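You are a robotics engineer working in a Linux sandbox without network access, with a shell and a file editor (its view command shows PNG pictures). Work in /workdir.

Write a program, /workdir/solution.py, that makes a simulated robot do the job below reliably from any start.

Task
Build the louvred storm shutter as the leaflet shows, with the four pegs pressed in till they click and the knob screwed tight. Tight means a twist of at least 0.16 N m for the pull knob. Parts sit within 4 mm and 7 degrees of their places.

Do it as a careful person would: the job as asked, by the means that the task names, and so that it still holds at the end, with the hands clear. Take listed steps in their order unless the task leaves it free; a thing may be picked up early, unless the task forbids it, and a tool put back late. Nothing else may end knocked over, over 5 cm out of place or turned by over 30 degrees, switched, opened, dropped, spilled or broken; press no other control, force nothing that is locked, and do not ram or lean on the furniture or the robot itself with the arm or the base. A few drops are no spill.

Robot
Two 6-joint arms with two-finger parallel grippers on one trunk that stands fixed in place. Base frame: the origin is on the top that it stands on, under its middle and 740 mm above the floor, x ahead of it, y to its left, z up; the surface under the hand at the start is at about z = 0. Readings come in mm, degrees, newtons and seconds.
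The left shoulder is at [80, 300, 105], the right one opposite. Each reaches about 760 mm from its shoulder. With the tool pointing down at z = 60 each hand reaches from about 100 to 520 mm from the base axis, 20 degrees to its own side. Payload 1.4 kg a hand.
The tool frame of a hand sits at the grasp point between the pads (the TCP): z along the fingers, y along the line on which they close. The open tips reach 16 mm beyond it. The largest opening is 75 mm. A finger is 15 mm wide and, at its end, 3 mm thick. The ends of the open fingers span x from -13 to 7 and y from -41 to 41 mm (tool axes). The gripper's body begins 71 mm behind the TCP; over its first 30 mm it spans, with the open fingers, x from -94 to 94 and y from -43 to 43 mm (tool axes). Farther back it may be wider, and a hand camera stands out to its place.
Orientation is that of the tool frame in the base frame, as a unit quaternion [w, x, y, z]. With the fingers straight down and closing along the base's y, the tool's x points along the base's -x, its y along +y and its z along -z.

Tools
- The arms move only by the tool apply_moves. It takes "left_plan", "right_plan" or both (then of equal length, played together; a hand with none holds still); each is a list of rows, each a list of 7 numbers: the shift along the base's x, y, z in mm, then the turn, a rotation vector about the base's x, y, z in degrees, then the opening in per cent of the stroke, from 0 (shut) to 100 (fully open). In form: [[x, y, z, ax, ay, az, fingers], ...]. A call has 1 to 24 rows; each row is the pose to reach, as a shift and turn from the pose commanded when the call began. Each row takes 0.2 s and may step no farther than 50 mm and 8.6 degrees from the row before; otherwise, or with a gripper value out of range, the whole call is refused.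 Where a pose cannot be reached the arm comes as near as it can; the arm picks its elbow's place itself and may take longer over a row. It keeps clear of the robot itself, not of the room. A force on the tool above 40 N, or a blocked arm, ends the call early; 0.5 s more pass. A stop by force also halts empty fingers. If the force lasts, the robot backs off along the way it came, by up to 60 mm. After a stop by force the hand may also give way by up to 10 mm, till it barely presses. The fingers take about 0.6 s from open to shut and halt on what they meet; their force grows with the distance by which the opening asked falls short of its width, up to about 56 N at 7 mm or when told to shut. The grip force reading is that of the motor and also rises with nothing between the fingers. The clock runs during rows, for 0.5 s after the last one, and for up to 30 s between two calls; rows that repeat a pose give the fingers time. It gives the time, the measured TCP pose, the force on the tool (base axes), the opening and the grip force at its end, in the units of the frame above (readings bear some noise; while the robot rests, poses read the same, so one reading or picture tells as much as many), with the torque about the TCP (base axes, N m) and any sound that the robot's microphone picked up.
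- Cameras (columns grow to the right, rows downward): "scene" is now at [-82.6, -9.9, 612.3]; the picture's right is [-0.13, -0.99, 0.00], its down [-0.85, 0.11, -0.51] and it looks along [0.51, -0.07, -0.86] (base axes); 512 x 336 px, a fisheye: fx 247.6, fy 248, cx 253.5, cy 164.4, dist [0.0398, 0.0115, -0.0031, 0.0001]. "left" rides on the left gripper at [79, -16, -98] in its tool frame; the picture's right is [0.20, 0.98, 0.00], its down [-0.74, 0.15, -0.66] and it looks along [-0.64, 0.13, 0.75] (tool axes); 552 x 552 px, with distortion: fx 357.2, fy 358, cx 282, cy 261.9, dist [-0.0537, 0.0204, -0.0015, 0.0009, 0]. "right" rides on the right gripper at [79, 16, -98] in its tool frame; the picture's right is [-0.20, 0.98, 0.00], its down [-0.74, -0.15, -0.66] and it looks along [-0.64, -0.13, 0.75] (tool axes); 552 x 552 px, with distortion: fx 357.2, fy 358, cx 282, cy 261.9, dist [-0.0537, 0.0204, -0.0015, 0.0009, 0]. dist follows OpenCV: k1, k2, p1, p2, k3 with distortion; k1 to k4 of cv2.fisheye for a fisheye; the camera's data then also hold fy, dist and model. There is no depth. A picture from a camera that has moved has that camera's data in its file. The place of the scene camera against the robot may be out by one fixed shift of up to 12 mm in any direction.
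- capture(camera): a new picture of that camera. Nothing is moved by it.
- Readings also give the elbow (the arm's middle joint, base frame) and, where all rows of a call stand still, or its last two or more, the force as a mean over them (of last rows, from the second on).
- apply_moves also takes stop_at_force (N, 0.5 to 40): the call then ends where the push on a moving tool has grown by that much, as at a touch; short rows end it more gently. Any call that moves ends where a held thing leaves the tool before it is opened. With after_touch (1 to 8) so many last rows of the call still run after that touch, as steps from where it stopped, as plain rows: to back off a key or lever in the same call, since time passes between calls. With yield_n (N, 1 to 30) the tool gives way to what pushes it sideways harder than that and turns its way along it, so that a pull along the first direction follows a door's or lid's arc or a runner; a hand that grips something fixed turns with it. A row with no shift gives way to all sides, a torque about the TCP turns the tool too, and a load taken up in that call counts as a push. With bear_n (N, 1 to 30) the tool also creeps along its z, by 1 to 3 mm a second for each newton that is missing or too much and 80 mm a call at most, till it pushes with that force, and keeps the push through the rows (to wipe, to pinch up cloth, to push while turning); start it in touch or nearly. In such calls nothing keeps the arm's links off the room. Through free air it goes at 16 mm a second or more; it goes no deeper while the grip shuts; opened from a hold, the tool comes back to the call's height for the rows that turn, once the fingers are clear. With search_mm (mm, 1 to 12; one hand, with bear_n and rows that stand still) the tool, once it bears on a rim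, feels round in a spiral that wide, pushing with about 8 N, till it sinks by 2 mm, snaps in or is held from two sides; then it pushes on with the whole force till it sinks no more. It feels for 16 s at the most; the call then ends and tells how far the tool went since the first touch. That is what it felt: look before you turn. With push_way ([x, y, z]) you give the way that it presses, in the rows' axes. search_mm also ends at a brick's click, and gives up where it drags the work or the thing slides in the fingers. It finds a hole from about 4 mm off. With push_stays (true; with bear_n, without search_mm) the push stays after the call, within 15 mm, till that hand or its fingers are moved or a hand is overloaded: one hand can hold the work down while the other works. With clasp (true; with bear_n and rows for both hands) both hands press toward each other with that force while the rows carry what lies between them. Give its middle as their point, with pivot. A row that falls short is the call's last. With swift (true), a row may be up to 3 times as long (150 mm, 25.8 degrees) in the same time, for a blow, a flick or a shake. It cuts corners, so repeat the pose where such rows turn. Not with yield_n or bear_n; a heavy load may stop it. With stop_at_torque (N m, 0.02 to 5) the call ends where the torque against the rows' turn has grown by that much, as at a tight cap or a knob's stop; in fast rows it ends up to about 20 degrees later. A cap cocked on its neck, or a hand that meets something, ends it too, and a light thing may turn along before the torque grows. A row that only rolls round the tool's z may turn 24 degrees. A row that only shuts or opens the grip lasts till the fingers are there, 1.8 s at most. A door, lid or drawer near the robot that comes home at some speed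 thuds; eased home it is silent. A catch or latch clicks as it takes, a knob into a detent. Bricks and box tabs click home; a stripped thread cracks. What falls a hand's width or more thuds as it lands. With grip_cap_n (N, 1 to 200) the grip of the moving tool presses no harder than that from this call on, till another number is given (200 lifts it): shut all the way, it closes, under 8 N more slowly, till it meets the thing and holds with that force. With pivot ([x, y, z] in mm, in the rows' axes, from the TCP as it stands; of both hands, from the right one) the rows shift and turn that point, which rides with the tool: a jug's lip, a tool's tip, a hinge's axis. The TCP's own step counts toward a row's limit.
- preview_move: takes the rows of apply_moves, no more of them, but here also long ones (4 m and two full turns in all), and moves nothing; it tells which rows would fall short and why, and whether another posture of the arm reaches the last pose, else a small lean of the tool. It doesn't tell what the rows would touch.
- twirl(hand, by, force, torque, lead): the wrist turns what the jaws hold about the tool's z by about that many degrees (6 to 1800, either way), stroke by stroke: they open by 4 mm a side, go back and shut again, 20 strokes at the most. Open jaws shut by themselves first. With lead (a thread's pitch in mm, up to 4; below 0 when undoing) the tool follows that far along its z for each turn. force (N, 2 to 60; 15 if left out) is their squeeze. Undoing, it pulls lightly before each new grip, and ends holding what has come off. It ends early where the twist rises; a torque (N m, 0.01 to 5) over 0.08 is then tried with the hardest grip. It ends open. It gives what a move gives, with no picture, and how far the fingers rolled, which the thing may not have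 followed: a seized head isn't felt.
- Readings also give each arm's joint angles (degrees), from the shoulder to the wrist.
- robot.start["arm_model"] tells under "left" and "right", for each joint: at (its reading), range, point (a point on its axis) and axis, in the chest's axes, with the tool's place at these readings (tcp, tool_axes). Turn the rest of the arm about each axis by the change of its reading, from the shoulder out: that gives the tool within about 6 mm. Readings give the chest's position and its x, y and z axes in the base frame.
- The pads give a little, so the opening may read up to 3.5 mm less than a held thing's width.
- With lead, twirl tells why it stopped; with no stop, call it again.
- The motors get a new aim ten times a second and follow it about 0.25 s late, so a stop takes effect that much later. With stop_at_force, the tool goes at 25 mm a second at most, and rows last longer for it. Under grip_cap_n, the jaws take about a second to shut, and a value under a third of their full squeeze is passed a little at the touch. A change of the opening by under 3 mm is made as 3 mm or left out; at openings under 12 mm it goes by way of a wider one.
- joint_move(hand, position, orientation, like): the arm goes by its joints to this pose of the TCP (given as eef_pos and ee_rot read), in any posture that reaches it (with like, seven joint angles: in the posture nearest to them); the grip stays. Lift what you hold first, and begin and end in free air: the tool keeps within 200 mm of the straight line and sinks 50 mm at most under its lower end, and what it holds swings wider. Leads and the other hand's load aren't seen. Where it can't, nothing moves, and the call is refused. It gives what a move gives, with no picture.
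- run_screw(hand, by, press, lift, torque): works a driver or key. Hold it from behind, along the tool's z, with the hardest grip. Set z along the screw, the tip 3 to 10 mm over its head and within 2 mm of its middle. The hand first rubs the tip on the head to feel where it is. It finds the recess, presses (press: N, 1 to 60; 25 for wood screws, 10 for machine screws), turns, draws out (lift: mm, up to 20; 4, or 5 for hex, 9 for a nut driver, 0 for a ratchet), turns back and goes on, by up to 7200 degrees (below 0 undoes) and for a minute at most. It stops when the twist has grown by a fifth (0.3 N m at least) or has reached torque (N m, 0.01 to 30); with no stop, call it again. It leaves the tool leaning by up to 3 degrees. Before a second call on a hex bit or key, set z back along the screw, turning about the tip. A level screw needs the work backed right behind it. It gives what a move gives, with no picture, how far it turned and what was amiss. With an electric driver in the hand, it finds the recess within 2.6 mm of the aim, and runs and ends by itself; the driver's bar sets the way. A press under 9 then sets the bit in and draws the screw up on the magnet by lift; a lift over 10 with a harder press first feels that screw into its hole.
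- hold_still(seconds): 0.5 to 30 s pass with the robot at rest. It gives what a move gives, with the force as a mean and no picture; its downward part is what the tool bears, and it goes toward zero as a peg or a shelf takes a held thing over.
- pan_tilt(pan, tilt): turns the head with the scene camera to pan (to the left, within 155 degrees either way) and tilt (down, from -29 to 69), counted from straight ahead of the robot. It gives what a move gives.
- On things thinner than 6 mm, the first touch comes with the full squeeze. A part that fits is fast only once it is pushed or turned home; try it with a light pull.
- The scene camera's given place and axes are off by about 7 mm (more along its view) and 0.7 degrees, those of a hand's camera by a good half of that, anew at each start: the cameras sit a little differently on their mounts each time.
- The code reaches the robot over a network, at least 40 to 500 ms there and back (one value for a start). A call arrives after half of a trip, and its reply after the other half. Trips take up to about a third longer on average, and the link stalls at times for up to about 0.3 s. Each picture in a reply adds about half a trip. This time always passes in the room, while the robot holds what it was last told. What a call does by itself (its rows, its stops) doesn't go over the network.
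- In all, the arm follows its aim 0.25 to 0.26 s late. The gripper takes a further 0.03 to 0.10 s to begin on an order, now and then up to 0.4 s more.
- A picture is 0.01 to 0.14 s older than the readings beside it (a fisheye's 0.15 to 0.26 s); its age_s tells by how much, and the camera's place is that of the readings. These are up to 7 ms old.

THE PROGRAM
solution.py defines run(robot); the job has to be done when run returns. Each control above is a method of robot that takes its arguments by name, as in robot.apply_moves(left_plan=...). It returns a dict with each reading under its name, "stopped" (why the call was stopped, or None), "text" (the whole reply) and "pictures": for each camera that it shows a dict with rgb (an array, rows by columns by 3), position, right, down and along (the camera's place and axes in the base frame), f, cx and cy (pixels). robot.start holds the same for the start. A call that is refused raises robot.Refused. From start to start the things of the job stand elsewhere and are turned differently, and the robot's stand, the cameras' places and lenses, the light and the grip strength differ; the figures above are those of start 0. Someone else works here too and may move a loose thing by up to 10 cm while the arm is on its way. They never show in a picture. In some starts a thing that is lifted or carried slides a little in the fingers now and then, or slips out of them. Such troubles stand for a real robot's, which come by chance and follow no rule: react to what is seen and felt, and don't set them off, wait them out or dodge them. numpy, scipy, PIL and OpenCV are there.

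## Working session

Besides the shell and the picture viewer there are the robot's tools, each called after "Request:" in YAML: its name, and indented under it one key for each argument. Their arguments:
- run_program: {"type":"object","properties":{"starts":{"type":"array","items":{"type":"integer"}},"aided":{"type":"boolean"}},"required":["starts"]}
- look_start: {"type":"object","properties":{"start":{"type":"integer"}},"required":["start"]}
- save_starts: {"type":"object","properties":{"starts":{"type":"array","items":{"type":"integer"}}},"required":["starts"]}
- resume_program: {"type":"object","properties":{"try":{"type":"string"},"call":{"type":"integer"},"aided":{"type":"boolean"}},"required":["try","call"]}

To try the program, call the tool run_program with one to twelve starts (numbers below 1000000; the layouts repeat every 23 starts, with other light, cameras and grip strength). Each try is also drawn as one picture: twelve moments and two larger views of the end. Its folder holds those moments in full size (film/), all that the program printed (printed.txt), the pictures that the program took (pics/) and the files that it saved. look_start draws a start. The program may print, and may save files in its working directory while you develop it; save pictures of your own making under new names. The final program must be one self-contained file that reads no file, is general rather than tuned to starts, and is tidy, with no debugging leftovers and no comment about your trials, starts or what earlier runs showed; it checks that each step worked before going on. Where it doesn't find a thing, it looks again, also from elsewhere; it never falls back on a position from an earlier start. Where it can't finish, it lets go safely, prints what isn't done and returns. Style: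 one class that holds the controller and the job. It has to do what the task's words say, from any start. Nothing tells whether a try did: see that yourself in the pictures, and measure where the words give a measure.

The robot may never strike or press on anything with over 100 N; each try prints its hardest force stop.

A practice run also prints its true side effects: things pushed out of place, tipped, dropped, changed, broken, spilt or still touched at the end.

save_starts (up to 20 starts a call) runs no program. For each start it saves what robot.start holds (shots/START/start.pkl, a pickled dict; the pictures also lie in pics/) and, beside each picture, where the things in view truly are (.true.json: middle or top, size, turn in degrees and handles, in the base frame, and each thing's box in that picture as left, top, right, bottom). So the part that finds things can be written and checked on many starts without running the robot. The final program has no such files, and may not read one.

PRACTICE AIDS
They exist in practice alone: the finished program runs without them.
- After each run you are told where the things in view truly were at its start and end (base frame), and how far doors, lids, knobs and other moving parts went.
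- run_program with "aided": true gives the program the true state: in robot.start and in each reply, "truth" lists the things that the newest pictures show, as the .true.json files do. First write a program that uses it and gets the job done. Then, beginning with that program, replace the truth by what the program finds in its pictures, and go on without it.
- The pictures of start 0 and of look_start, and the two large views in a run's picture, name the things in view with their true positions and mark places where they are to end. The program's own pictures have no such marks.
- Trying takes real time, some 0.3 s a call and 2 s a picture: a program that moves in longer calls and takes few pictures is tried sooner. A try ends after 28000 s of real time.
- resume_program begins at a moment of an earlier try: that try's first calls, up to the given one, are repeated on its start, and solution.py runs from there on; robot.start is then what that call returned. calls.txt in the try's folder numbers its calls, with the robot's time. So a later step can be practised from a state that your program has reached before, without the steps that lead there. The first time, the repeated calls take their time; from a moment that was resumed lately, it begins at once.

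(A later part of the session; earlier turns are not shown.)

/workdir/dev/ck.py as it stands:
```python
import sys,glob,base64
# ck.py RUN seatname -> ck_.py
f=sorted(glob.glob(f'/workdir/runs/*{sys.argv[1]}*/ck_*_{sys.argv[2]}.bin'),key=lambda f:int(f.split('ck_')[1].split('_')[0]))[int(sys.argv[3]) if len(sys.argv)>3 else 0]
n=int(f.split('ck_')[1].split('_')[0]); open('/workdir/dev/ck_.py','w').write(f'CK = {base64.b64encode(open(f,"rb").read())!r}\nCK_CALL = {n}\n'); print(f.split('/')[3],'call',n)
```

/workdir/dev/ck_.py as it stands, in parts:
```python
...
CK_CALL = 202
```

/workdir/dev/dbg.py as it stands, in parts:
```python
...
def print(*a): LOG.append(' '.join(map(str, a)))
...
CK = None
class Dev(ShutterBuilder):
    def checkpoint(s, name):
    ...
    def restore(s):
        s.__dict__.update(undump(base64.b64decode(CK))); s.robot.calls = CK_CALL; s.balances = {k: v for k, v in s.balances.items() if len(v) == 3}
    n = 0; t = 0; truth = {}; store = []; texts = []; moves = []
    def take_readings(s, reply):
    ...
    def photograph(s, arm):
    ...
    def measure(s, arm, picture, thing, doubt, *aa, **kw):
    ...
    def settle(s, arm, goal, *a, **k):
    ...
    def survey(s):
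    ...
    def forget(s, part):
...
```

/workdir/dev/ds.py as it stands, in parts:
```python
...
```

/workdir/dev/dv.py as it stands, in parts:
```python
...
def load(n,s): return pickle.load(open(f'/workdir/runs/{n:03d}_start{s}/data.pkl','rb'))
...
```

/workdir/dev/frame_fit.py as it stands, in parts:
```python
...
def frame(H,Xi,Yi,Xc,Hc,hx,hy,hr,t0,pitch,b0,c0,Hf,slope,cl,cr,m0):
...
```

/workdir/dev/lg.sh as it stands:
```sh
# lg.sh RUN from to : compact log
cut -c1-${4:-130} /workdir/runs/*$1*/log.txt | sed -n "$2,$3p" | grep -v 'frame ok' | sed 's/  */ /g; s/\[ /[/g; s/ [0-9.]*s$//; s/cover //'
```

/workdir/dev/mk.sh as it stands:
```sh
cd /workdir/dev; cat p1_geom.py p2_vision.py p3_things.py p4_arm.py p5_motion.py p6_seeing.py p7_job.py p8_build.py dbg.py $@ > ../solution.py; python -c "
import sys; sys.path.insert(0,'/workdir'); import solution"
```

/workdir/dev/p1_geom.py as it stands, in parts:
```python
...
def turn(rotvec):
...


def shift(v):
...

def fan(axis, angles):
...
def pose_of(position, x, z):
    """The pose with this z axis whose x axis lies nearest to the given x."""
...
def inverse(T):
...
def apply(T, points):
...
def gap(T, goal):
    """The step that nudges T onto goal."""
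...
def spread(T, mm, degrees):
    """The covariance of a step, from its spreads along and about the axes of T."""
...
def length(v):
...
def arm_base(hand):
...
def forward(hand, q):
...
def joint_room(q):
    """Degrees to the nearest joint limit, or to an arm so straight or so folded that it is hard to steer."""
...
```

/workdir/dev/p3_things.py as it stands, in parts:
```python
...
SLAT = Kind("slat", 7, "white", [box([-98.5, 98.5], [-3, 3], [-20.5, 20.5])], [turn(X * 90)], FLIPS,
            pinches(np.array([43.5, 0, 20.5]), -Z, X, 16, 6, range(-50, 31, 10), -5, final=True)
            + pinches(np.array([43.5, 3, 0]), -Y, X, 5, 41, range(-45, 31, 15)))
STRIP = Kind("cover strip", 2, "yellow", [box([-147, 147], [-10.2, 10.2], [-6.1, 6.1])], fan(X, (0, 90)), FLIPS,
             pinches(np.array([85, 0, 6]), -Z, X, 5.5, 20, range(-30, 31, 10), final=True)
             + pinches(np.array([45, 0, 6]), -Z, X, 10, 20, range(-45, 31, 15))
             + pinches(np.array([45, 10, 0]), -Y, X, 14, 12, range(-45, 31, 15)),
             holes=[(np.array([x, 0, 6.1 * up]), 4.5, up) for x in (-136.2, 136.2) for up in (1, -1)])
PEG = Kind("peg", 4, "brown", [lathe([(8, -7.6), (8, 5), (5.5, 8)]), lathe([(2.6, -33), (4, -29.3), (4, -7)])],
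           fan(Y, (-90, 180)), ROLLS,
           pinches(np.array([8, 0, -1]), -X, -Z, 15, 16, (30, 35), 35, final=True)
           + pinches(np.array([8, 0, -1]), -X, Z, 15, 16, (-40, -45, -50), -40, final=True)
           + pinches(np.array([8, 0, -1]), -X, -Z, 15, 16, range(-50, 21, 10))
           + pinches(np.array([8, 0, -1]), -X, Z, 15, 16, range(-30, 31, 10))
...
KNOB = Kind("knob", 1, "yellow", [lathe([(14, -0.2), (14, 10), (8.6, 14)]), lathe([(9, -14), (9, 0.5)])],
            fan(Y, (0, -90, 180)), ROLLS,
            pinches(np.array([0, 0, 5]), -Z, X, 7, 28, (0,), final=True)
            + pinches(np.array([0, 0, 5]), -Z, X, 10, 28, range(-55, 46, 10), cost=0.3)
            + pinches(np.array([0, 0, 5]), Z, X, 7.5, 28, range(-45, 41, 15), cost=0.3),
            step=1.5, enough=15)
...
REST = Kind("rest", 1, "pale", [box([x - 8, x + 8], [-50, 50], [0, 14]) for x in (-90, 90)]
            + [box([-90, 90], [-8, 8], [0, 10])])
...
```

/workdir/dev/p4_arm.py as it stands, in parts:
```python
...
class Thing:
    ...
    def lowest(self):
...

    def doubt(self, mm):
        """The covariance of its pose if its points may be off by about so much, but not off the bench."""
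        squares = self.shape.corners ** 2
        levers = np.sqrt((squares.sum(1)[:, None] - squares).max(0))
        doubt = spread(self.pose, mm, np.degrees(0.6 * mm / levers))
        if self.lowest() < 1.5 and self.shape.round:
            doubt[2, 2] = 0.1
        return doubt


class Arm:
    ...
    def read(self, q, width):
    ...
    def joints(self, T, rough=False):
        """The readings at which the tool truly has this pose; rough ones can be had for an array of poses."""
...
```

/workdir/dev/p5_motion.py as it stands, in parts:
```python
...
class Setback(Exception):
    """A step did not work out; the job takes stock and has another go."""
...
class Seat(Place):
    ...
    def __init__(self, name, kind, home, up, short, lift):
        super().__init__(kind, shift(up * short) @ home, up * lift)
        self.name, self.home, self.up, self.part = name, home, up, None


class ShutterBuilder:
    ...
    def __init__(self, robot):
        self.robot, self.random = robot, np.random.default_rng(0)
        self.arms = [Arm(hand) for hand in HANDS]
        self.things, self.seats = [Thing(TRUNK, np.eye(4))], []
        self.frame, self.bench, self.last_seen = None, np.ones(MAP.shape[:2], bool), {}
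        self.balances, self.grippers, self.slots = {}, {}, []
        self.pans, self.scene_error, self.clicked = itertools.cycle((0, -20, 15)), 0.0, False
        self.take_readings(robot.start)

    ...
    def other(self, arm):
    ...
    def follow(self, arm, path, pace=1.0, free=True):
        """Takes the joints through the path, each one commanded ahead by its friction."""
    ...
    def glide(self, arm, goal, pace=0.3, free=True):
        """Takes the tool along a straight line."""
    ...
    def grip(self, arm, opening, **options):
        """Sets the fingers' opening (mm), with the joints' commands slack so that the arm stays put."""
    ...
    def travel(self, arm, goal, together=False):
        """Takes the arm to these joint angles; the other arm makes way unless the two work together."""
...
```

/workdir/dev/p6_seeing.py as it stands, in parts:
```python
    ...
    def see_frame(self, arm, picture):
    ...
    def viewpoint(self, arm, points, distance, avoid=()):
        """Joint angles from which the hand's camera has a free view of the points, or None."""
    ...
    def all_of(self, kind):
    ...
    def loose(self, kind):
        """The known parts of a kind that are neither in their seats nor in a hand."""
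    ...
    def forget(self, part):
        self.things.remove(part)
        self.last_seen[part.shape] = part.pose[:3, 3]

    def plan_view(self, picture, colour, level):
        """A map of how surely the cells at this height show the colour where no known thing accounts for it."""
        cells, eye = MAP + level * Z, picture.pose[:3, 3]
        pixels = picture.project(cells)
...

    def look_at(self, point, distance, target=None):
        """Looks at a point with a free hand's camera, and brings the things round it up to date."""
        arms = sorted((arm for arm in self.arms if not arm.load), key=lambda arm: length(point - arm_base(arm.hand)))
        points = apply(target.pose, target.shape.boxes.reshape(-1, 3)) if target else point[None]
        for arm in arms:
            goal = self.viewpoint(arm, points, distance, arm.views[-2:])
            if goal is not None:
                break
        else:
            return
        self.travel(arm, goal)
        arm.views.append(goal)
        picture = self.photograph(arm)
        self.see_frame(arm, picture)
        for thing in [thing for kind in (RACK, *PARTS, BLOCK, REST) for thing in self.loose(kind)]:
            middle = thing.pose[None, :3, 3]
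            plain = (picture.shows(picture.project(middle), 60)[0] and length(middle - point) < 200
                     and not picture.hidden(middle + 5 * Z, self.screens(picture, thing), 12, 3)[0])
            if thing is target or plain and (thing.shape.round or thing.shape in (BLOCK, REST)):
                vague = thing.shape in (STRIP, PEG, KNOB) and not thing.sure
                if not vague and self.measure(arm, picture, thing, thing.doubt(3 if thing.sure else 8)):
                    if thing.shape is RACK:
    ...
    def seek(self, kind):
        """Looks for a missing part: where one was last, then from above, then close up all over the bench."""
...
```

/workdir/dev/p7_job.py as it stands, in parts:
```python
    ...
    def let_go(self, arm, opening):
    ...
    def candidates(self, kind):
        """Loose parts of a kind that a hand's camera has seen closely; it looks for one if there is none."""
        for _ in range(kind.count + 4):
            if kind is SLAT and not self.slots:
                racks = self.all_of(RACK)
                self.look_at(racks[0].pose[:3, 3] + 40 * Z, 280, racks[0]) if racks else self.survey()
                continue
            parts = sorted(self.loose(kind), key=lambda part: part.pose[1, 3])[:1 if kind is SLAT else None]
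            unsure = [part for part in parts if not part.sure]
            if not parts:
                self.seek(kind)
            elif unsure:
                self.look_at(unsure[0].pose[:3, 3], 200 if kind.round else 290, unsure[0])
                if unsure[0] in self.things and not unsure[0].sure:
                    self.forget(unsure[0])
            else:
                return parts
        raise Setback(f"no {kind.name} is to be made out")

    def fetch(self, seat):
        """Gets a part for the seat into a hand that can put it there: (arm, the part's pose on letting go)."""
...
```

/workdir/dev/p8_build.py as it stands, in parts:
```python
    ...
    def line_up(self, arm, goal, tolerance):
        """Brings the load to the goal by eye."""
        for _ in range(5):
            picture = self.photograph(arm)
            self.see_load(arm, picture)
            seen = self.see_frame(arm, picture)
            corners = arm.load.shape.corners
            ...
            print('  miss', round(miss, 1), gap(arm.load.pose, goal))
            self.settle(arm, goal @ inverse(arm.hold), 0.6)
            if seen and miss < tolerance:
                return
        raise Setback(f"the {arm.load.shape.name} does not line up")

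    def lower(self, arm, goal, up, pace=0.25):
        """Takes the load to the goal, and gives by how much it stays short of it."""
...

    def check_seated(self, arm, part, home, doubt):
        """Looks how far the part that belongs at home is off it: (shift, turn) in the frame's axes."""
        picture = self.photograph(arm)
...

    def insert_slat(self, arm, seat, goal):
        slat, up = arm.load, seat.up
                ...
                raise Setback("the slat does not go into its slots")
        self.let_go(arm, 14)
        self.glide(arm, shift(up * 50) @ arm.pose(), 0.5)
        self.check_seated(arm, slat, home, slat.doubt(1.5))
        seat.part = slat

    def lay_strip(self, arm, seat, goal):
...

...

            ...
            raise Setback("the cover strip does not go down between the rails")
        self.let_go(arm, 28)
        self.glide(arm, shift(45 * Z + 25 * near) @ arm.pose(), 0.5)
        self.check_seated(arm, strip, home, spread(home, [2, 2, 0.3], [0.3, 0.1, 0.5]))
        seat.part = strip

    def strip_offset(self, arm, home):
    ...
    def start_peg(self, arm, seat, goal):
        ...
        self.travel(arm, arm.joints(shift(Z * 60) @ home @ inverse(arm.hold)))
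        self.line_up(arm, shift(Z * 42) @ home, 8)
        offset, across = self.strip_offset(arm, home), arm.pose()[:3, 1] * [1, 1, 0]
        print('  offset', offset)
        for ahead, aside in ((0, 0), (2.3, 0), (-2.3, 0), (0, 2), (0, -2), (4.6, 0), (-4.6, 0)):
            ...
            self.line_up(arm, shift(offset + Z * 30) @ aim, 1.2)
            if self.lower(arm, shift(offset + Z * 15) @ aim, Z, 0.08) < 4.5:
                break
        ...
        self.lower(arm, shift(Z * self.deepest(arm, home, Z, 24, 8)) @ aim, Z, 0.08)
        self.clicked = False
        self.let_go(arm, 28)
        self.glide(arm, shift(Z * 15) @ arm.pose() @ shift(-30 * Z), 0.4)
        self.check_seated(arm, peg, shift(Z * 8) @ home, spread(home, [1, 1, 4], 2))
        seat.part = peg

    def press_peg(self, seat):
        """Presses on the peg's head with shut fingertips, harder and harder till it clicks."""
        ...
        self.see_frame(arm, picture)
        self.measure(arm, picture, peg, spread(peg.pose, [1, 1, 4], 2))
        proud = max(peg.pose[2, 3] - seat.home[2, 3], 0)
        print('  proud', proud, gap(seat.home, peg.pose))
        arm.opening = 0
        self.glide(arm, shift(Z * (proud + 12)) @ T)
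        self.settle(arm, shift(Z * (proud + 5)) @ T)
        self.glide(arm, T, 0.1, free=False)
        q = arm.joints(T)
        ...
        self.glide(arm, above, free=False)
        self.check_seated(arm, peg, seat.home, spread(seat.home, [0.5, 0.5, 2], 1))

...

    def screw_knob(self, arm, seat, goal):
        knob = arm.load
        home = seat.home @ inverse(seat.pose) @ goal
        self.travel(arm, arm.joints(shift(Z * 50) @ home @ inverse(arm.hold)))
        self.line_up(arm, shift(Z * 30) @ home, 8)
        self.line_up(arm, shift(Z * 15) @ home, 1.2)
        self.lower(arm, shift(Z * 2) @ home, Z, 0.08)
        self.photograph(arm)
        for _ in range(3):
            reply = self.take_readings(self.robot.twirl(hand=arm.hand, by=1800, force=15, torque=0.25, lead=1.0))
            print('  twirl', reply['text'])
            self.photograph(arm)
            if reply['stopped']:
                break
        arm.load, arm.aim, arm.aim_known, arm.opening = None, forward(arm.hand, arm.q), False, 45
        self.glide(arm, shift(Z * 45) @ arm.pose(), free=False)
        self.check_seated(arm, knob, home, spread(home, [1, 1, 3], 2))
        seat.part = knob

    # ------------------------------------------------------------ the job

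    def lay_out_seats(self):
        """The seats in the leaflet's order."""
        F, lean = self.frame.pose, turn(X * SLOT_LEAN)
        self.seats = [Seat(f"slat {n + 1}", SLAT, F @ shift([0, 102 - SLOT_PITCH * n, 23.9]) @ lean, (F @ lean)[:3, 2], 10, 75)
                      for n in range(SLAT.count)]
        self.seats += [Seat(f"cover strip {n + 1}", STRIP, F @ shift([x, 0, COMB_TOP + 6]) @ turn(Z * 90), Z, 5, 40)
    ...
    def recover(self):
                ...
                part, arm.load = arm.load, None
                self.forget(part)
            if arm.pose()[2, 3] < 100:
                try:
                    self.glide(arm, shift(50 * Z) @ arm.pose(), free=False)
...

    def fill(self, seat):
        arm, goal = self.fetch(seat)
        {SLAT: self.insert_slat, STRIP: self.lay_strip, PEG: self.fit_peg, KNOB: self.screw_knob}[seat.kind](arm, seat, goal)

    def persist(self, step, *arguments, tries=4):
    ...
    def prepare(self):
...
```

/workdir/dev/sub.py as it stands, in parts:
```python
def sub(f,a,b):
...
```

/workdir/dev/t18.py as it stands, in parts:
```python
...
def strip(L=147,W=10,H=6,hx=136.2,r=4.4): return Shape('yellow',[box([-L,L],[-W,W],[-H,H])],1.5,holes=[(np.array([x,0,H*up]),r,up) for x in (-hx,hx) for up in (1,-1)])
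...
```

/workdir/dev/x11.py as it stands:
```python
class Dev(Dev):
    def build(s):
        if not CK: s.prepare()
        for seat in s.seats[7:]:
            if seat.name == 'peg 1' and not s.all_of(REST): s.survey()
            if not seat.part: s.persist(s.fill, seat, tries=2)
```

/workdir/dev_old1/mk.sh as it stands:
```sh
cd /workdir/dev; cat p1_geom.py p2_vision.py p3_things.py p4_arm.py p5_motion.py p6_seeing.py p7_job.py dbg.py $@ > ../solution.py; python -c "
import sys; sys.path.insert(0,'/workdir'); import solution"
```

View /workdir/v/a.png

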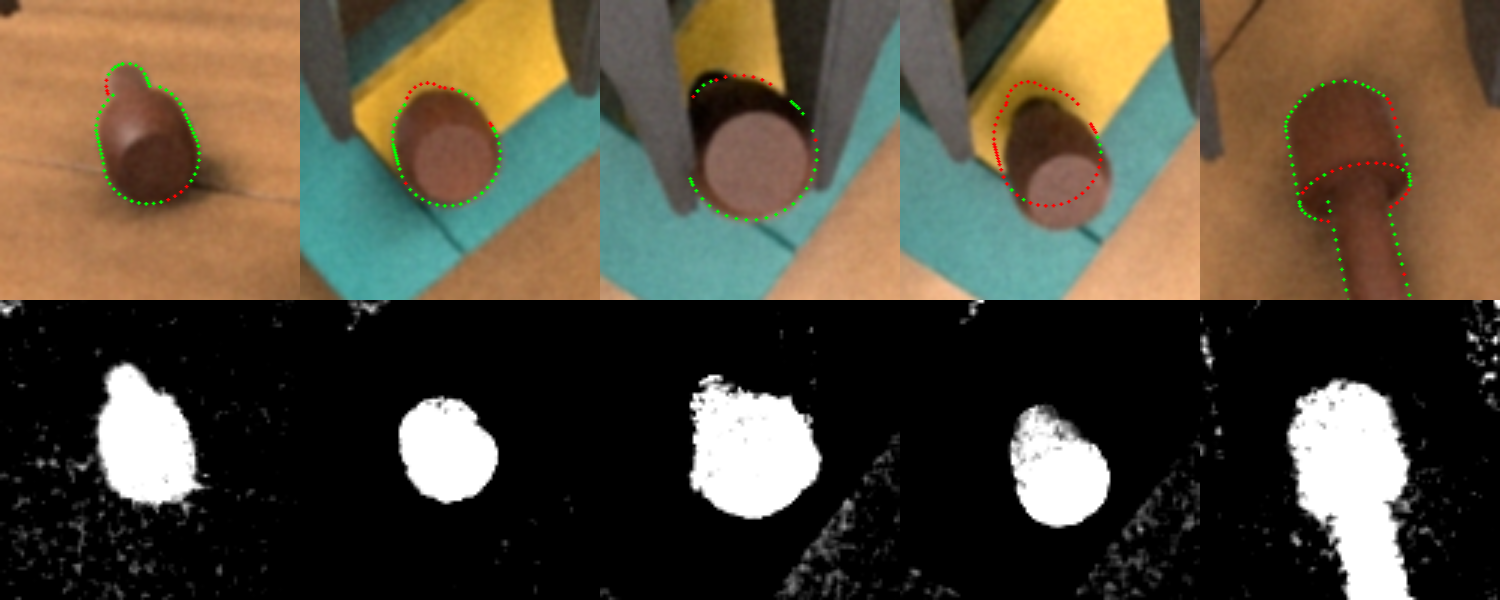

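```bash
cd /workdir/dev; python - <<'EOF'
from sub import sub
# ---- seeing: face()
sub('p6_seeing.py','''    def look_at(self, point, distance, target=None):
        """Looks at a point with a free hand's camera, and brings the things round it up to date."""
        arms = sorted((arm for arm in self.arms if not arm.load), key=lambda arm: length(point - arm_base(arm.hand)))
        points = apply(target.pose, target.shape.boxes.reshape(-1, 3)) if target else point[None]
        for arm in arms:
            goal = self.viewpoint(arm, points, distance, arm.views[-2:])
            if goal is not None:
                break
        else:
            return
        self.travel(arm, goal)
        arm.views.append(goal)
        picture = self.photograph(arm)
''','''    def face(self, points, distance):
        """Points a free hand's camera at the points, from a fresh side; gives that arm, or None."""
        for arm in sorted(self.arms, key=lambda arm: length(points.mean(0) - arm_base(arm.hand))):
            goal = None if arm.load else self.viewpoint(arm, points, distance, arm.views[-2:])
            if goal is not None:
                arm.views.append(goal)
                self.travel(arm, goal)
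                return arm
        return None

    def look_at(self, point, distance, target=None):
        """Looks at a point with a free hand's camera, and brings the things round it up to date."""
        arm = self.face(target.bounds() if target else point[None], distance)
        if arm is None:
            return
        picture = self.photograph(arm)
''')
sub('p4_arm.py','''    def doubt(self, mm):''','''    def bounds(self):
        return apply(self.pose, self.shape.boxes.reshape(-1, 3))

    def doubt(self, mm):''')
sub('p5_motion.py','''        self.name, self.home, self.up, self.part = name, home, up, None
''','''        self.name, self.home, self.up, self.part, self.done = name, home, up, None, False

    def misfit(self):
        """The step from home to where its part is, in the axes of the part."""
        pose = max(inverse(self.home) @ self.part.pose @ self.kind.turns, key=np.trace)
        step = gap(np.eye(4), pose)
        return step * [1, 1, 1, 1, 1, not self.kind.round]
''')
s=open('p8_build.py').read()
a=s.index('    def check_seated'); b=s.index('    def insert_slat')
s=s[:a]+'''    def leave(self, arm, seat, opening):
        """Lets the load go in its seat."""
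        seat.part = arm.load
        self.let_go(arm, opening)

    def inspect(self, arm, seat, doubt, mm, degrees):
        """Measures the part in the seat, if need be from other sides; one that is too far off counts as loose."""
        part = seat.part
        for view in range(4):
            if view:
                arm = self.face(part.bounds(), 200 if part.shape.round else 280) or arm
            picture = self.photograph(arm)
            self.see_frame(arm, picture)
            if self.measure(arm, picture, part, doubt + part.doubt(2.5 * view + 0.1)):
                off = seat.misfit()
                print('  seated', off)
                if (np.abs(off[:3]) < mm).all() and length(off[3:]) < degrees:
                    return
                if view:
                    break
        else:
            self.forget(part)
        seat.part = None
        raise Setback(f"the {part.shape.name} is not in its seat")

'''+s[b:]
s=s.replace('''        self.let_go(arm, 14)
        self.glide(arm, shift(up * 50) @ arm.pose(), 0.5)
        self.check_seated(arm, slat, home, slat.doubt(1.5))
        seat.part = slat
''','''        self.leave(arm, seat, 14)
        slat.pose = home
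        self.glide(arm, shift(up * 50) @ arm.pose(), 0.5)
        self.inspect(arm, seat, slat.doubt(1.5), 3.5, 6)
''')
s=s.replace('''        self.let_go(arm, 28)
        self.glide(arm, shift(45 * Z + 25 * near) @ arm.pose(), 0.5)
        self.check_seated(arm, strip, home, spread(home, [2, 2, 0.3], [0.3, 0.1, 0.5]))
        seat.part = strip
''','''        self.leave(arm, seat, 28)
        strip.pose = home
        self.glide(arm, shift(45 * Z + 25 * near) @ arm.pose(), 0.5)
        self.inspect(arm, seat, spread(home, [2, 2, 0.5], [0.5, 0.2, 0.5]), [3, 4, 2.5], 4)
''')
s=s.replace('Z, 0.08) < 4.5:','Z, 0.08) < 7:')
s=s.replace('''        self.clicked = False
        self.let_go(arm, 28)
        self.glide(arm, shift(Z * 15) @ arm.pose() @ shift(-30 * Z), 0.4)
        self.check_seated(arm, peg, shift(Z * 8) @ home, spread(home, [1, 1, 4], 2))
        seat.part = peg
''','''        self.leave(arm, seat, 28)
        peg.pose = shift(Z * 10) @ home
        self.glide(arm, shift(Z * 15) @ arm.pose() @ shift(-30 * Z), 0.4)
        self.inspect(arm, seat, spread(home, [2, 2, 3], 3), [5, 5, 17], 10)
''')
s=s.replace('''        self.line_up(arm, shift(Z * 42) @ home, 8)
''','''        self.line_up(arm, shift(Z * 42) @ home, 8)
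        self.clicked = False
''')
s=s.replace('''        self.measure(arm, picture, peg, spread(peg.pose, [1, 1, 4], 2))
        proud = max(peg.pose[2, 3] - seat.home[2, 3], 0)
''','''        self.measure(arm, picture, peg, spread(peg.pose, [1, 1, 3], 2))
        proud = max(peg.pose[2, 3] - seat.home[2, 3], 0)
        beside = (apply(peg.pose, 8 * Z) - top) * [1, 1, 0]
''')
s=s.replace('''        self.glide(arm, shift(Z * (proud + 12)) @ T)
        self.settle(arm, shift(Z * (proud + 5)) @ T)
''','''        self.glide(arm, shift(beside + Z * (proud + 12)) @ T)
        self.settle(arm, shift(beside + Z * (proud + 5)) @ T)
''')
a=s.index('        self.check_seated(arm, peg, seat.home'); b=s.index('    def screw_knob')
s=s[:a]+'''        peg.pose = seat.home if self.clicked else peg.pose
        self.inspect(arm, seat, spread(seat.home, [0.7, 0.7, 2 if self.clicked else 5], 1.5), [4, 4, 5 if self.clicked else 2.5], 6)

'''+s[b:]
a=s.index('    def screw_knob'); b=s.index('    # ------------------------------------------------------------ the job')
s=s[:a]+'''    def screw_knob(self, arm, seat, goal):
        knob = arm.load
        home = seat.home @ inverse(seat.pose) @ goal
        self.travel(arm, arm.joints(shift(Z * 50) @ home @ inverse(arm.hold)))
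        self.line_up(arm, shift(Z * 30) @ home, 8)
        self.line_up(arm, shift(Z * 15) @ home, 1.2)
        print('  hold', inverse(arm.hold), arm.pose())
        self.lower(arm, shift(Z * 2) @ home, Z, 0.08)
        self.photograph(arm)
        self.checkpoint('twirl')
        self.twirl_test(arm, seat)

    def twirl_test(self, arm, seat):
        knob = arm.load
        for _ in range(4):
            reply = self.take_readings(self.robot.twirl(hand=arm.hand, by=720, force=15, torque=0.25, lead=1.25))
            print('  twirl', [l for l in reply['text'].split(chr(10)) if not l.startswith(('chest', 'head', self.other(arm).hand))], gap(seat.home, arm.pose()))
            self.photograph(arm)
            if reply['stopped']:
                break
        arm.load, arm.aim, arm.aim_known, arm.opening = None, forward(arm.hand, arm.q), False, 45
        seat.part, knob.pose = knob, seat.home
        self.glide(arm, shift(Z * 45) @ arm.pose(), free=False)
        self.inspect(arm, seat, spread(seat.home, [1, 1, 3], 2), 3, 6)

'''+s[b:]
s=s.replace('''        arm, goal = self.fetch(seat)
        {SLAT: self.insert_slat, STRIP: self.lay_strip, PEG: self.fit_peg, KNOB: self.screw_knob}[seat.kind](arm, seat, goal)
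''','''        if seat.part is None:
            insert = {SLAT: self.insert_slat, STRIP: self.lay_strip, PEG: self.start_peg, KNOB: self.screw_knob}[seat.kind]
            arm, goal = self.fetch(seat)
            insert(arm, seat, goal)
        if seat.kind is PEG:
            self.press_peg(seat)
        seat.done = True
''')
s=s.replace('''            self.settle(arm, goal @ inverse(arm.hold), 0.6)
            if seen and miss < tolerance:
                return
''','''            self.settle(arm, goal @ inverse(arm.hold), min(max(tolerance / 2, 0.6), 2))
            if length(gap(arm.load.pose, goal)[:3]) > 6:
                break
            if seen and miss < tolerance:
                return
''')
open('p8_build.py','w').write(s)
sub('p7_job.py','''            parts = sorted(self.loose(kind), key=lambda part: part.pose[1, 3])[:1 if kind is SLAT else None]
''','''            parts = [part for part in self.loose(kind) if self.on_frame(part.pose[:3, 3])] or self.loose(kind)
            parts = sorted(parts, key=lambda part: (part.lowest() > 3, part.pose[1, 3]))[:1 if kind is SLAT else None]
''')
sub('p7_job.py','''            if not parts:
                self.seek(kind)''','''            if not parts or kind in self.dropped:
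                self.dropped.discard(kind)
                self.seek(kind)''')
sub('p6_seeing.py','''        self.last_seen[part.shape] = part.pose[:3, 3]
''','''        self.last_seen[part.shape] = part.pose[:3, 3]

    def on_frame(self, point):
        return (np.abs(apply(inverse(self.frame.pose), point)[:2]) < [120, 175]).all()
''')
sub('p5_motion.py','''self.balances, self.grippers, self.slots = {}, {}, []''','''self.balances, self.grippers, self.slots, self.dropped = {}, {}, [], set()''')
sub('p8_build.py','''            self.forget(part)
        seat.part = None''','''            self.forget(part)
            self.dropped.add(part.shape)
        seat.part = None''')
sub('p8_build.py','''                self.forget(part)
            if arm.pose()''','''                self.forget(part)
                self.dropped.add(part.shape)
            if arm.pose()''')
sub('dbg.py','''s.robot.calls = CK_CALL;''','''s.robot.calls = CK_CALL; [setattr(x, 'done', x.part is not None) for x in s.seats if not hasattr(x, 'done')];''')
open('x11.py','w').write('''class Dev(Dev):
    def build(s):
        if not CK: s.prepare()
        for seat in s.seats[7:]:
            if seat.name == 'peg 1' and not s.all_of(REST): s.survey()
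            if not seat.done: s.persist(s.fill, seat, tries=2)
''')
EOF
python ck.py 025 peg3 0; sh mk.sh ck_.py x11.py
```

```text
025_start16 call 268
```

Request:
resume_program:
  try: "025_start16"
  call: 268

```text
start 16: the program ran to its end; ended at 1118 s after 236 calls; force stops 0; side effects: none; picture: runs/026_start16/film.png
truly, at the start (base frame, mm): louvre slat middle [369.0, 521.0, 29.0], turned -114.0 degrees; louvre slat middle [356.0, 492.0, 29.0], turned -114.0 degrees; louvre slat middle [344.0, 464.0, 29.0], turned -114.0 degrees; louvre slat middle [331.0, 436.0, 29.0], turned -114.0 degrees; louvre slat middle [318.0, 407.0, 29.0], turned -114.0 degrees; louvre slat middle [306.0, 379.0, 29.0], turned -114.0 degrees; louvre slat middle [293.0, 351.0, 29.0], turned -114.0 degrees; cover strip middle [286.0, -169.0, 20.0], turned -3.0 degrees; cover strip middle [283.0, -223.0, 20.0], turned -3.0 degrees; shutter peg middle [261.0, -411.0, 8.0], turned 129.0 degrees; shutter peg middle [495.0, -276.0, 8.0], turned -51.0 degrees; shutter peg middle [432.0, -320.0, 8.0], turned -15.0 degrees; shutter peg middle [468.0, -95.0, 8.0], turned 154.0 degrees; pull knob middle [487.0, -390.0, 14.0], turned 19.0 degrees; peg block middle [293.0, -295.0, 11.0], turned -90.0 degrees; bead rest middle [285.0, -196.0, 7.0], turned -93.0 degrees
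truly, at the end (base frame, mm): louvre slat middle [369.0, 521.0, 29.0], turned -114.0 degrees; louvre slat middle [356.0, 492.0, 29.0], turned -114.0 degrees; louvre slat middle [344.0, 464.0, 29.0], turned -114.0 degrees; louvre slat middle [331.0, 436.0, 29.0], turned -114.0 degrees; louvre slat middle [318.0, 407.0, 29.0], turned -114.0 degrees; louvre slat middle [306.0, 379.0, 29.0], turned -114.0 degrees; louvre slat middle [293.0, 351.0, 29.0], turned -114.0 degrees; cover strip middle [402.0, 91.0, 48.0], turned 91.0 degrees; cover strip middle [223.0, 90.0, 48.0], turned 91.0 degrees; shutter peg middle [222.0, 225.0, 49.0], turned -25.0 degrees; pull knob middle [311.0, 249.0, 70.0], turned 79.0 degrees; shutter frame middle [313.0, 90.0, 30.0], turned -89.0 degrees; peg block middle [293.0, -295.0, 11.0], turned -90.0 degrees; slat holder middle [331.0, 436.0, 11.0], turned -114.0 degrees; bead rest middle [285.0, -196.0, 7.0], turned -93.0 degrees; leaflet middle [692.0, 109.0, 133.0], turned -79.0 degrees
peg 3 t566 call268
peg 4 t694 call336
SETBACK the peg is not where it was
peg 4 t761 call366
knob t897 call435
SETBACK the left arm was stopped: out of reach
knob t1117 call504
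END t 1117.4
```

```bash
cd /workdir/dev; sh lg.sh 026 1 200 120 | grep -v -E "miss|peg\* ok|press [0-9]|twirl" | head -70; grep twirl ../runs/026_start16/log.txt | cut -c1-900
```

```text
peg 3 t566 call268
 plan @[471. -102.]>R2>@[231. 230.] t566
 #54 r peg ok n64 0.96/0.9 x1 d [0.2 0.1 -0.7 -2.5 -6. -0.3]
 #55 r peg ok n58 1.00/1.0 x1 d [1. 0.7 0.3 -0. 0.4 0.1]
 plan @[471. -102.]>Rh>@[231. 230.] t584
 #58 r frame NO n127 0.53/0.9 x2 d [0.1 1.1 0.5 0.2 -0.1 0.1]
 #60 r strip ok n41 0.82/0.4 x9 d [0.6 0.4 0. 0. -0. -0.1]
 offset [2.3 -0.63 -0. ]
 lowered [0.64 0.85 3.55 0.34 -0.25 -0. ]
 lowered [-0.28 1. 5.68 0.41 -0.3 0.13]
 #64 r peg ok n37 0.79/0.8 x5 d [1.6 0.9 -2.2 -0.9 1. -0.2]
 seated [1.56 0.85 7.85 -0.88 0.99 -0. ]
 press with left 2.4555768730423564 10.000000000000012 [0. -2.86 -4.54 -0.15 -0.04 -0. ]
 #65 l peg ok n42 0.84/0.9 x1 d [0.9 -0.5 2.7 -0.2 -0.3 -0.1]
 proud 10.480418694323944 [2.39 0.43 10.48 -1.3 0.18 -45.29]
 TEXT 687.6 ['heard: snap']
 #66 l peg ok n31 0.78/0.7 x3 d [-0.4 0.5 -1.9 0. -0.1 -0. ]
 seated [-0.42 0.43 -1.83 0.04 -0.07 0. ]
peg 4 t694 call336
 plan @[279. -418.]>R9>@[162. -84.]>L2>@[232. -43.] t694
 #67 r peg ok n103 0.86/0.9 x1 d [0.6 -1.6 0.4 -3.5 0.5 0. ]
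 #68 r peg ok n99 0.81/0.8 x3 d [-0.4 -0.1 -0.2 -0.1 0.1 -0.1]
 plan @[274. -418.]>Rh>@[124. 46.]>L2>@[232. -43.] t718
 #71 r peg NO n11 0.09/0.1 x7 d [-1.6 -0.5 -0. 0. 0.1 -0.6]
 look_at [122. 43. 8.] peg
 forget peg [122. 43. 8.]
 #72 l peg ok n79 0.92/1.0 x1 d [0.1 0.5 -0.1 2.2 -1.5 -0.2]
 plan @[116. 37.]>L2>@[232. -43.] t748
 #73 l peg ok n38 0.56/0.7 x7 d [1.6 -0.9 1.4 -0.3 -1.1 -0.8]
 #74 l peg NO n23 0.50/0.5 x3 d [0.5 -0.8 0.9 0.1 -0.3 0.1]
SETBACK the peg is not where it was
peg 4 t761 call366
 look_at [117. 37. 8.] peg
 forget peg [117. 37. 8.]
 #75 l peg ok n86 0.99/1.0 x1 d [0.2 -0.5 -0.2 -0.7 3.2 -1.7]
 plan @[116. 35.]>L2>@[232. -43.] t770
 #76 l peg ok n33 0.61/0.6 x7 d [2.7 -1. 0.7 1.7 -2.2 0. ]
 #77 l peg ok n34 0.57/0.5 x3 d [0.2 -0.3 0.3 -0.1 0.1 0. ]
 plan @[121. 38.]>Lh>@[232. -43.] t800
 #81 l strip NO n13 0.54/0.6 x9 d [-0.2 0.5 0. -0. -0. -0. ]
 offset [2.76 -0.63 -0. ]
 lowered [-0.22 -0.31 1.18 0.07 -0.05 0.07]
 lowered [-0.53 -0.52 1.7 -0.43 0.03 0.02]
 #85 l peg ok n48 1.00/1.0 x1 d [-0.6 1.8 0.5 -2.2 0.7 -0.5]
 seated [-0.54 1.75 10.47 -2.24 0.76 -0. ]
 press with left 2.6033905206813346 10.000000000000012 [0. -6.54 -4.62 -0.22 0.02 -0.01]
 #86 l peg ok n44 0.88/0.9 x1 d [0.2 -0.2 -0.2 0.1 -0.7 -0.1]
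 proud 10.35194154209212 [-0.33 1.55 10.35 -2.01 0.84 44.39]
 TEXT 889.6 ['heard: snap']
 #87 l peg ok n38 0.95/0.9 x1 d [-0.3 0.5 -2.6 -0. -0.2 -0. ]
 seated [-0.25 0.42 -2.61 -0.01 -0.16 -0. ]
knob t897 call435
 look_at [504. -390. 14.] knob
 #88 r frame NO n0 0.00/0.0 x1 d [0. 0. 0. 0. 0. 0.]
 forget knob [504. -390. 14.]
 #88 r knob ok n88 0.98/1.0 x1 d [-1.5 0.9 0.1 -0.6 -0.9 -0.8]
 plan @[499. -387.]>R5>@[140. 16.]>L0>@[320. 253.] t906
 #89 r knob ok n97 0.99/1.0 x1 d [-0. -0.7 0.7 0.4 0.5 -0.6]
 #90 r knob ok n95 0.91/0.9 x1 d [0.5 -0.5 0.5 -0.4 0.4 -0.2]
 #91 r knob* ok n68 0.84/0.8 x1 d [0.2 -0.1 -0.4 0.1 -0.1 0. ]
 plan @[496. -388.]>Rh>@[130. 20.]>L0>@[320. 253.] t935
 #92 r knob* ok n67 0.83/0.7 x1 d [0.1 0.3 -0.2 -0.4 0.1 0. ]
 #93 r knob ok n105 1.00/1.0 x1 d [0.5 -0.4 -0.5 0.5 -0.2 -0.7]
 plan @[129. 18.]>L0>@[320. 253.] t955
 #94 l knob ok n92 0.98/1.0 x1 d [-1.3 -1.9 0.3 0.2 0.2 1.2]
 #95 l knob ok n100 1.00/1.0 x1 d [0.5 -0.3 0.4 -0.5 -0.1 0.1]
 #96 l knob* ok n66 0.88/0.8 x1 d [0.1 -0.3 0.3 -0.1 -0.1 -0. ]
 plan @[128. 17.]>Lh>@[320. 253.] t980
 #97 l knob* ok n67 0.89/0.9 x1 d [0.1 0. -0.2 0. 0. 0. ]
 #98 l knob* ok n64 0.86/0.8 x1 d [0. 0. -0. 0. -0. 0.]
  twirl ['t: 1080.9', 'left_eef_pos: [311.4, 241.2, 63.5]', 'left_ee_rot: [-0.013, 0.944, 0.331, 0.011]', 'left_wrist_force: [-0.3, 0.5, 3.6]', 'left_mean force: [-0.22, 0.54, 2.17]', 'left_torque: [0.08, 0.11, -0.07]', 'left_width: 75.0', 'left_finger_force: 0.0', 'left_joint angles: [23.1, -6.5, 0.0, 125.2, 61.4, 92.0, -118.3]', 'left_elbow: [51.0, 304.1, 367.0]', 'fingers rolled: 113.0', 'strokes: 5'] [  -5.4    -0.46   -4.31 -165.91  -63.19    2.49]
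  twirl ['t: 1112.2', 'left_eef_pos: [297.8, 240.7, 56.4]', 'left_ee_rot: [-0.05, 0.953, 0.299, -0.013]', 'left_wrist_force: [2.7, -0.8, 2.0]', 'left_torque: [-0.22, 0.07, -0.29]', 'left_width: 43.7', 'left_finger_force: 12.2', 'left_joint angles: [25.1, -4.8, 0.0, 125.3, 64.5, 93.2, -119.9]', 'left_elbow: [58.0, 301.0, 367.9]', 'fingers rolled: 3.0', 'strokes: 3', 'stopped: the arm has no room for the strokes'] [ -18.39   -0.36  -10.14 -163.73  -56.47    6.45]
```

```bash
cd /workdir/dev; sh lg.sh 026 1 200 160 | tail -22 | grep -v twirl; python ds.py 026 74,77,102-107 4 0.65; grep -n "joints allow" ../runs/026_start16/texts.txt | tail -8
```

```text
 #99 l knob* ok n65 0.88/0.8 x1 d [-0. -0. 0.1 -0. -0. 0. ]
 miss 15.5 [0.5 -0.81 -15.45 -0.18 -0.07 0.07]
 #100 l knob* ok n65 0.88/0.8 x1 d [-0.1 -0. 0. -0.1 0.1 -0. ]
 miss 2.5 [-2.1 0.6 -1.06 0.17 0.16 -0.17]
 #101 l knob* ok n67 0.89/0.8 x1 d [0. -0. 0. -0. -0.1 -0. ]
 miss 1.6 [-1.26 0.54 -0.57 0.14 0.37 0.06]
 #102 l knob* ok n65 0.87/0.8 x1 d [0. -0. 0. -0. -0. -0.]
 miss 0.8 [0.03 -0.22 0.75 -0.03 -0.06 -0.04]
 hold [[1. 0. 0.01 0.2 ]
 [0. -1. -0. -0.01]
 [0.01 0. -1. 12.27]
 [0. 0. 0. 1. ]] [[-1. -0.01 -0.01 319.56]
 [-0.01 1. 0. 253.18]
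 [0.01 0. -1. 90.65]
 [0. 0. 0. 1. ]]
 lowered [0.15 0.04 4.49 0.02 0.07 0.1 ]
 TEXT 1114.7 ['left hand out of reach, approached as far as the arm can: row 4 (row 4: joint 6 at its end (1 is at the shoulder); short by 11.0 mm and 1.0 deg
SETBACK the left arm was stopped: out of reach
knob t1117 call504
END t 1117.4
3870:left joints allow a turn about the tool's z of: [130.0, -110.0]
3892:left joints allow a turn about the tool's z of: [130.0, -110.0]
3914:left joints allow a turn about the tool's z of: [130.0, -110.0]
3936:left joints allow a turn about the tool's z of: [130.0, -110.0]
3958:left joints allow a turn about the tool's z of: [130.0, -110.0]
3980:left joints allow a turn about the tool's z of: [130.0, -110.0]
4052:left joints allow a turn about the tool's z of: [0.0, -250.0]
4074:left joints allow a turn about the tool's z of: [0.0, -250.0][ WARN:0@0.065] global loadsave.cpp:275 findDecoder imread_('/workdir/runs/026_start16/d106.jpg'): can't open/read file: check file path/integrity
Traceback (most recent call last):
  File "/workdir/dev/ds.py", line 8, in <module>
    ims=[cv2.resize(cv2.imread(f'{run}/d{n:03d}.jpg'),None,fx=k,fy=k,interpolation=cv2.INTER_AREA) for n in ns]
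         ~~~~~~~~~~^^^^^^^^^^^^^^^^^^^^^^^^^^^^^^^^^^^^^^^^^^^^^^^^^^^^^^^^^^^^^^^^^^^^^^^^^^^^^^^
cv2.error: OpenCV(4.12.0) /io/opencv/modules/imgproc/src/resize.cpp:4208: error: (-215:Assertion failed) !ssize.empty() in function 'resize'
```

View /workdir/v/a.png

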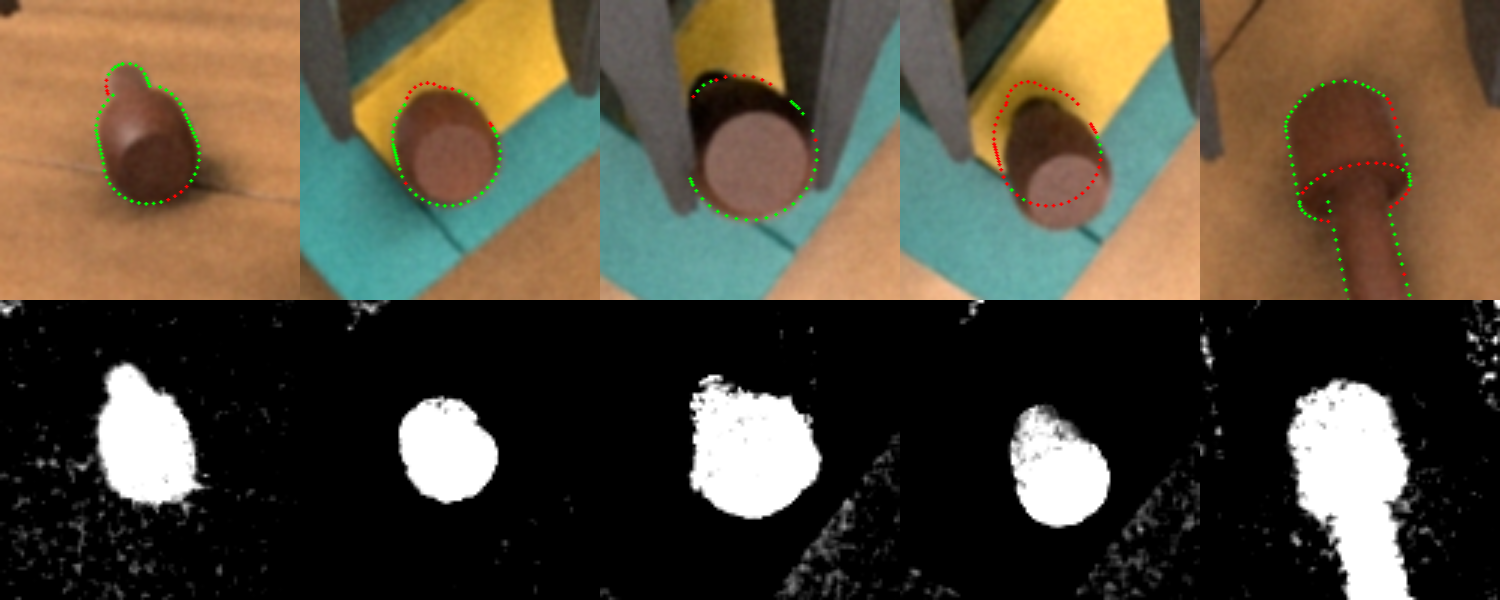

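```bash
cd /workdir/dev; python ds.py 026 74,77,102-105 3 0.7
```

```text
(no output)
```

View /workdir/v/a.png

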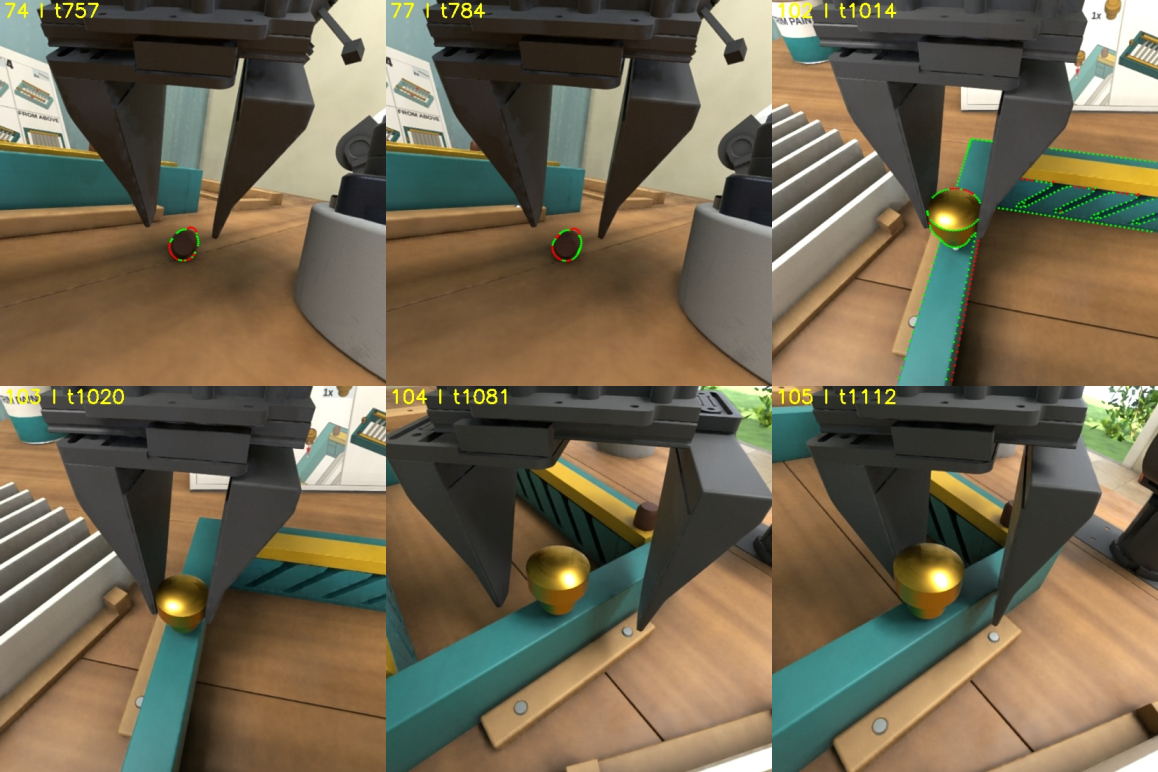

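```bash
cd /workdir/dev; cat > x13.py <<'EOF'
class Dev(Dev):
    def roll(s, arm, centre, a, b, pace, free=False):
        return s.follow(arm, [arm.joints(centre @ turn(Z * t)) for t in np.linspace(a, b, int(abs(b - a) / 4) + 2)[1:]], pace, free)
    def build(s):
        seat = s.seats[-1]; arm = s.arms[0]; knob = arm.load
        T = arm.pose(); base = pose_of(seat.home[:3, 3], T[:3, 0], -Z)
        angles = np.arange(-180, 180, 5); ok = joint_room(arm.joints(base @ shift(-18 * Z) @ fan(Z, angles), rough=True)) > 8
        lo, hi = angles[ok].min(), angles[ok].max(); print('range', lo, hi, ok.sum())
        now = 0; high = knob.pose[2, 3] - seat.home[2, 3]; seated = 0
        caps = [15] * 30
        for n in range(30):
            cap = [15, 15, 25, 40, 200, 200, None][seated]
            if cap is None: break
            centre = shift(Z * (high + 12.3 - (2.5 if n == 0 else 0.5))) @ base
            s.grip(arm, 0, grip_cap_n=cap); s.grip(arm, 0)
            stops = np.linspace(now, hi, 6); line = []; lead = []
            for a, b in zip(stops, stops[1:]):
                r = s.roll(arm, centre, a, b, 0.8)
                line.append(r['left_torque'][2]); lead.append(round(gap(arm.pose(), centre @ turn(Z * b))[5], 1))
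            print(f'stroke {n} cap {cap} F{r["left_finger_force"]} w{arm.width} Tz', line, 'short', np.array(lead), gap(arm.pose(), centre @ turn(Z * b))[:3].round(1))
            if np.mean(lead[-2:]) < -2 or seated: seated += 1
            arm.load = None; s.grip(arm, 40)
            centre = shift(Z * (high + 12.3)) @ base
            s.roll(arm, centre, hi, lo, 1.0, True); now = lo
            p = s.photograph(arm); s.see_frame(arm, p)
            knob.pose = shift(Z * high) @ seat.home
            s.measure(arm, p, knob, spread(seat.home, [0.3, 0.3, 1.5], 0.5)); high = knob.pose[2, 3] - seat.home[2, 3]
            print('high', round(high, 2), gap(arm.pose(), shift(Z * (high + 12.3)) @ base @ turn(Z * lo)).round(1))
            s.settle(arm, shift(Z * (high + 12.3)) @ base @ turn(Z * lo), 1.5)
        s.glide(arm, shift(45 * Z) @ arm.pose())
EOF
python ck.py 026 twirl 0; sh mk.sh ck_.py x13.py
```

```text
026_start16 call 498
```

Request:
resume_program:
  try: "026_start16"
  call: 498

```text
start 16: the program ran to its end; ended at 2188 s after 378 calls; force stops 0; side effects: none; picture: runs/027_start16/film.png
truly, at the start (base frame, mm): louvre slat middle [369.0, 521.0, 29.0], turned -114.0 degrees; louvre slat middle [356.0, 492.0, 29.0], turned -114.0 degrees; louvre slat middle [344.0, 464.0, 29.0], turned -114.0 degrees; louvre slat middle [331.0, 436.0, 29.0], turned -114.0 degrees; louvre slat middle [318.0, 407.0, 29.0], turned -114.0 degrees; louvre slat middle [306.0, 379.0, 29.0], turned -114.0 degrees; louvre slat middle [293.0, 351.0, 29.0], turned -114.0 degrees; cover strip middle [286.0, -169.0, 20.0], turned -3.0 degrees; cover strip middle [283.0, -223.0, 20.0], turned -3.0 degrees; shutter peg middle [261.0, -411.0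, 8.0], turned 129.0 degrees; shutter peg middle [495.0, -276.0, 8.0], turned -51.0 degrees; shutter peg middle [432.0, -320.0, 8.0], turned -15.0 degrees; shutter peg middle [468.0, -95.0, 8.0], turned 154.0 degrees; pull knob middle [487.0, -390.0, 14.0], turned 19.0 degrees; peg block middle [293.0, -295.0, 11.0], turned -90.0 degrees; bead rest middle [285.0, -196.0, 7.0], turned -93.0 degrees
truly, at the end (base frame, mm): louvre slat middle [369.0, 521.0, 29.0], turned -114.0 degrees; louvre slat middle [356.0, 492.0, 29.0], turned -114.0 degrees; louvre slat middle [344.0, 464.0, 29.0], turned -114.0 degrees; louvre slat middle [331.0, 436.0, 29.0], turned -114.0 degrees; louvre slat middle [318.0, 407.0, 29.0], turned -114.0 degrees; louvre slat middle [306.0, 379.0, 29.0], turned -114.0 degrees; louvre slat middle [293.0, 351.0, 29.0], turned -114.0 degrees; cover strip middle [402.0, 90.0, 48.0], turned 90.0 degrees; cover strip middle [223.0, 91.0, 48.0], turned 90.0 degrees; shutter peg middle [402.0, 226.0, 49.0], turned -120.0 degrees; shutter peg middle [224.0, 227.0, 49.0], turned -25.0 degrees; pull knob middle [313.0, 249.0, 64.0], turned -170.0 degrees; shutter frame middle [313.0, 90.0, 30.0], turned -90.0 degrees; peg block middle [293.0, -295.0, 11.0], turned -90.0 degrees; slat holder middle [331.0, 436.0, 11.0], turned -114.0 degrees; bead rest middle [285.0, -196.0, 7.0], turned -93.0 degrees
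0.0 w27.2 Tz [0.22, 0.23, 0.21, 0.22, 0.19] short [-1.8 -1.7 -1.2 -1.4 -0.6] [ 1.   0.9 -0.4]
high 0.76 [ 0.4 -0.4 -0.2  0.  -0.  -0.2]
stroke 29 cap 15 F10.1 w27.2 Tz [0.22, 0.24, 0.25, 0.18, 0.17] short [-1.5 -1.4 -1.4 -1.4 -0.6] [1.9 1.6 0.1]
high 0.74 [-1.  -1.1 -0.5 -0.   0.1 -0. ]
END t 2187.9
```

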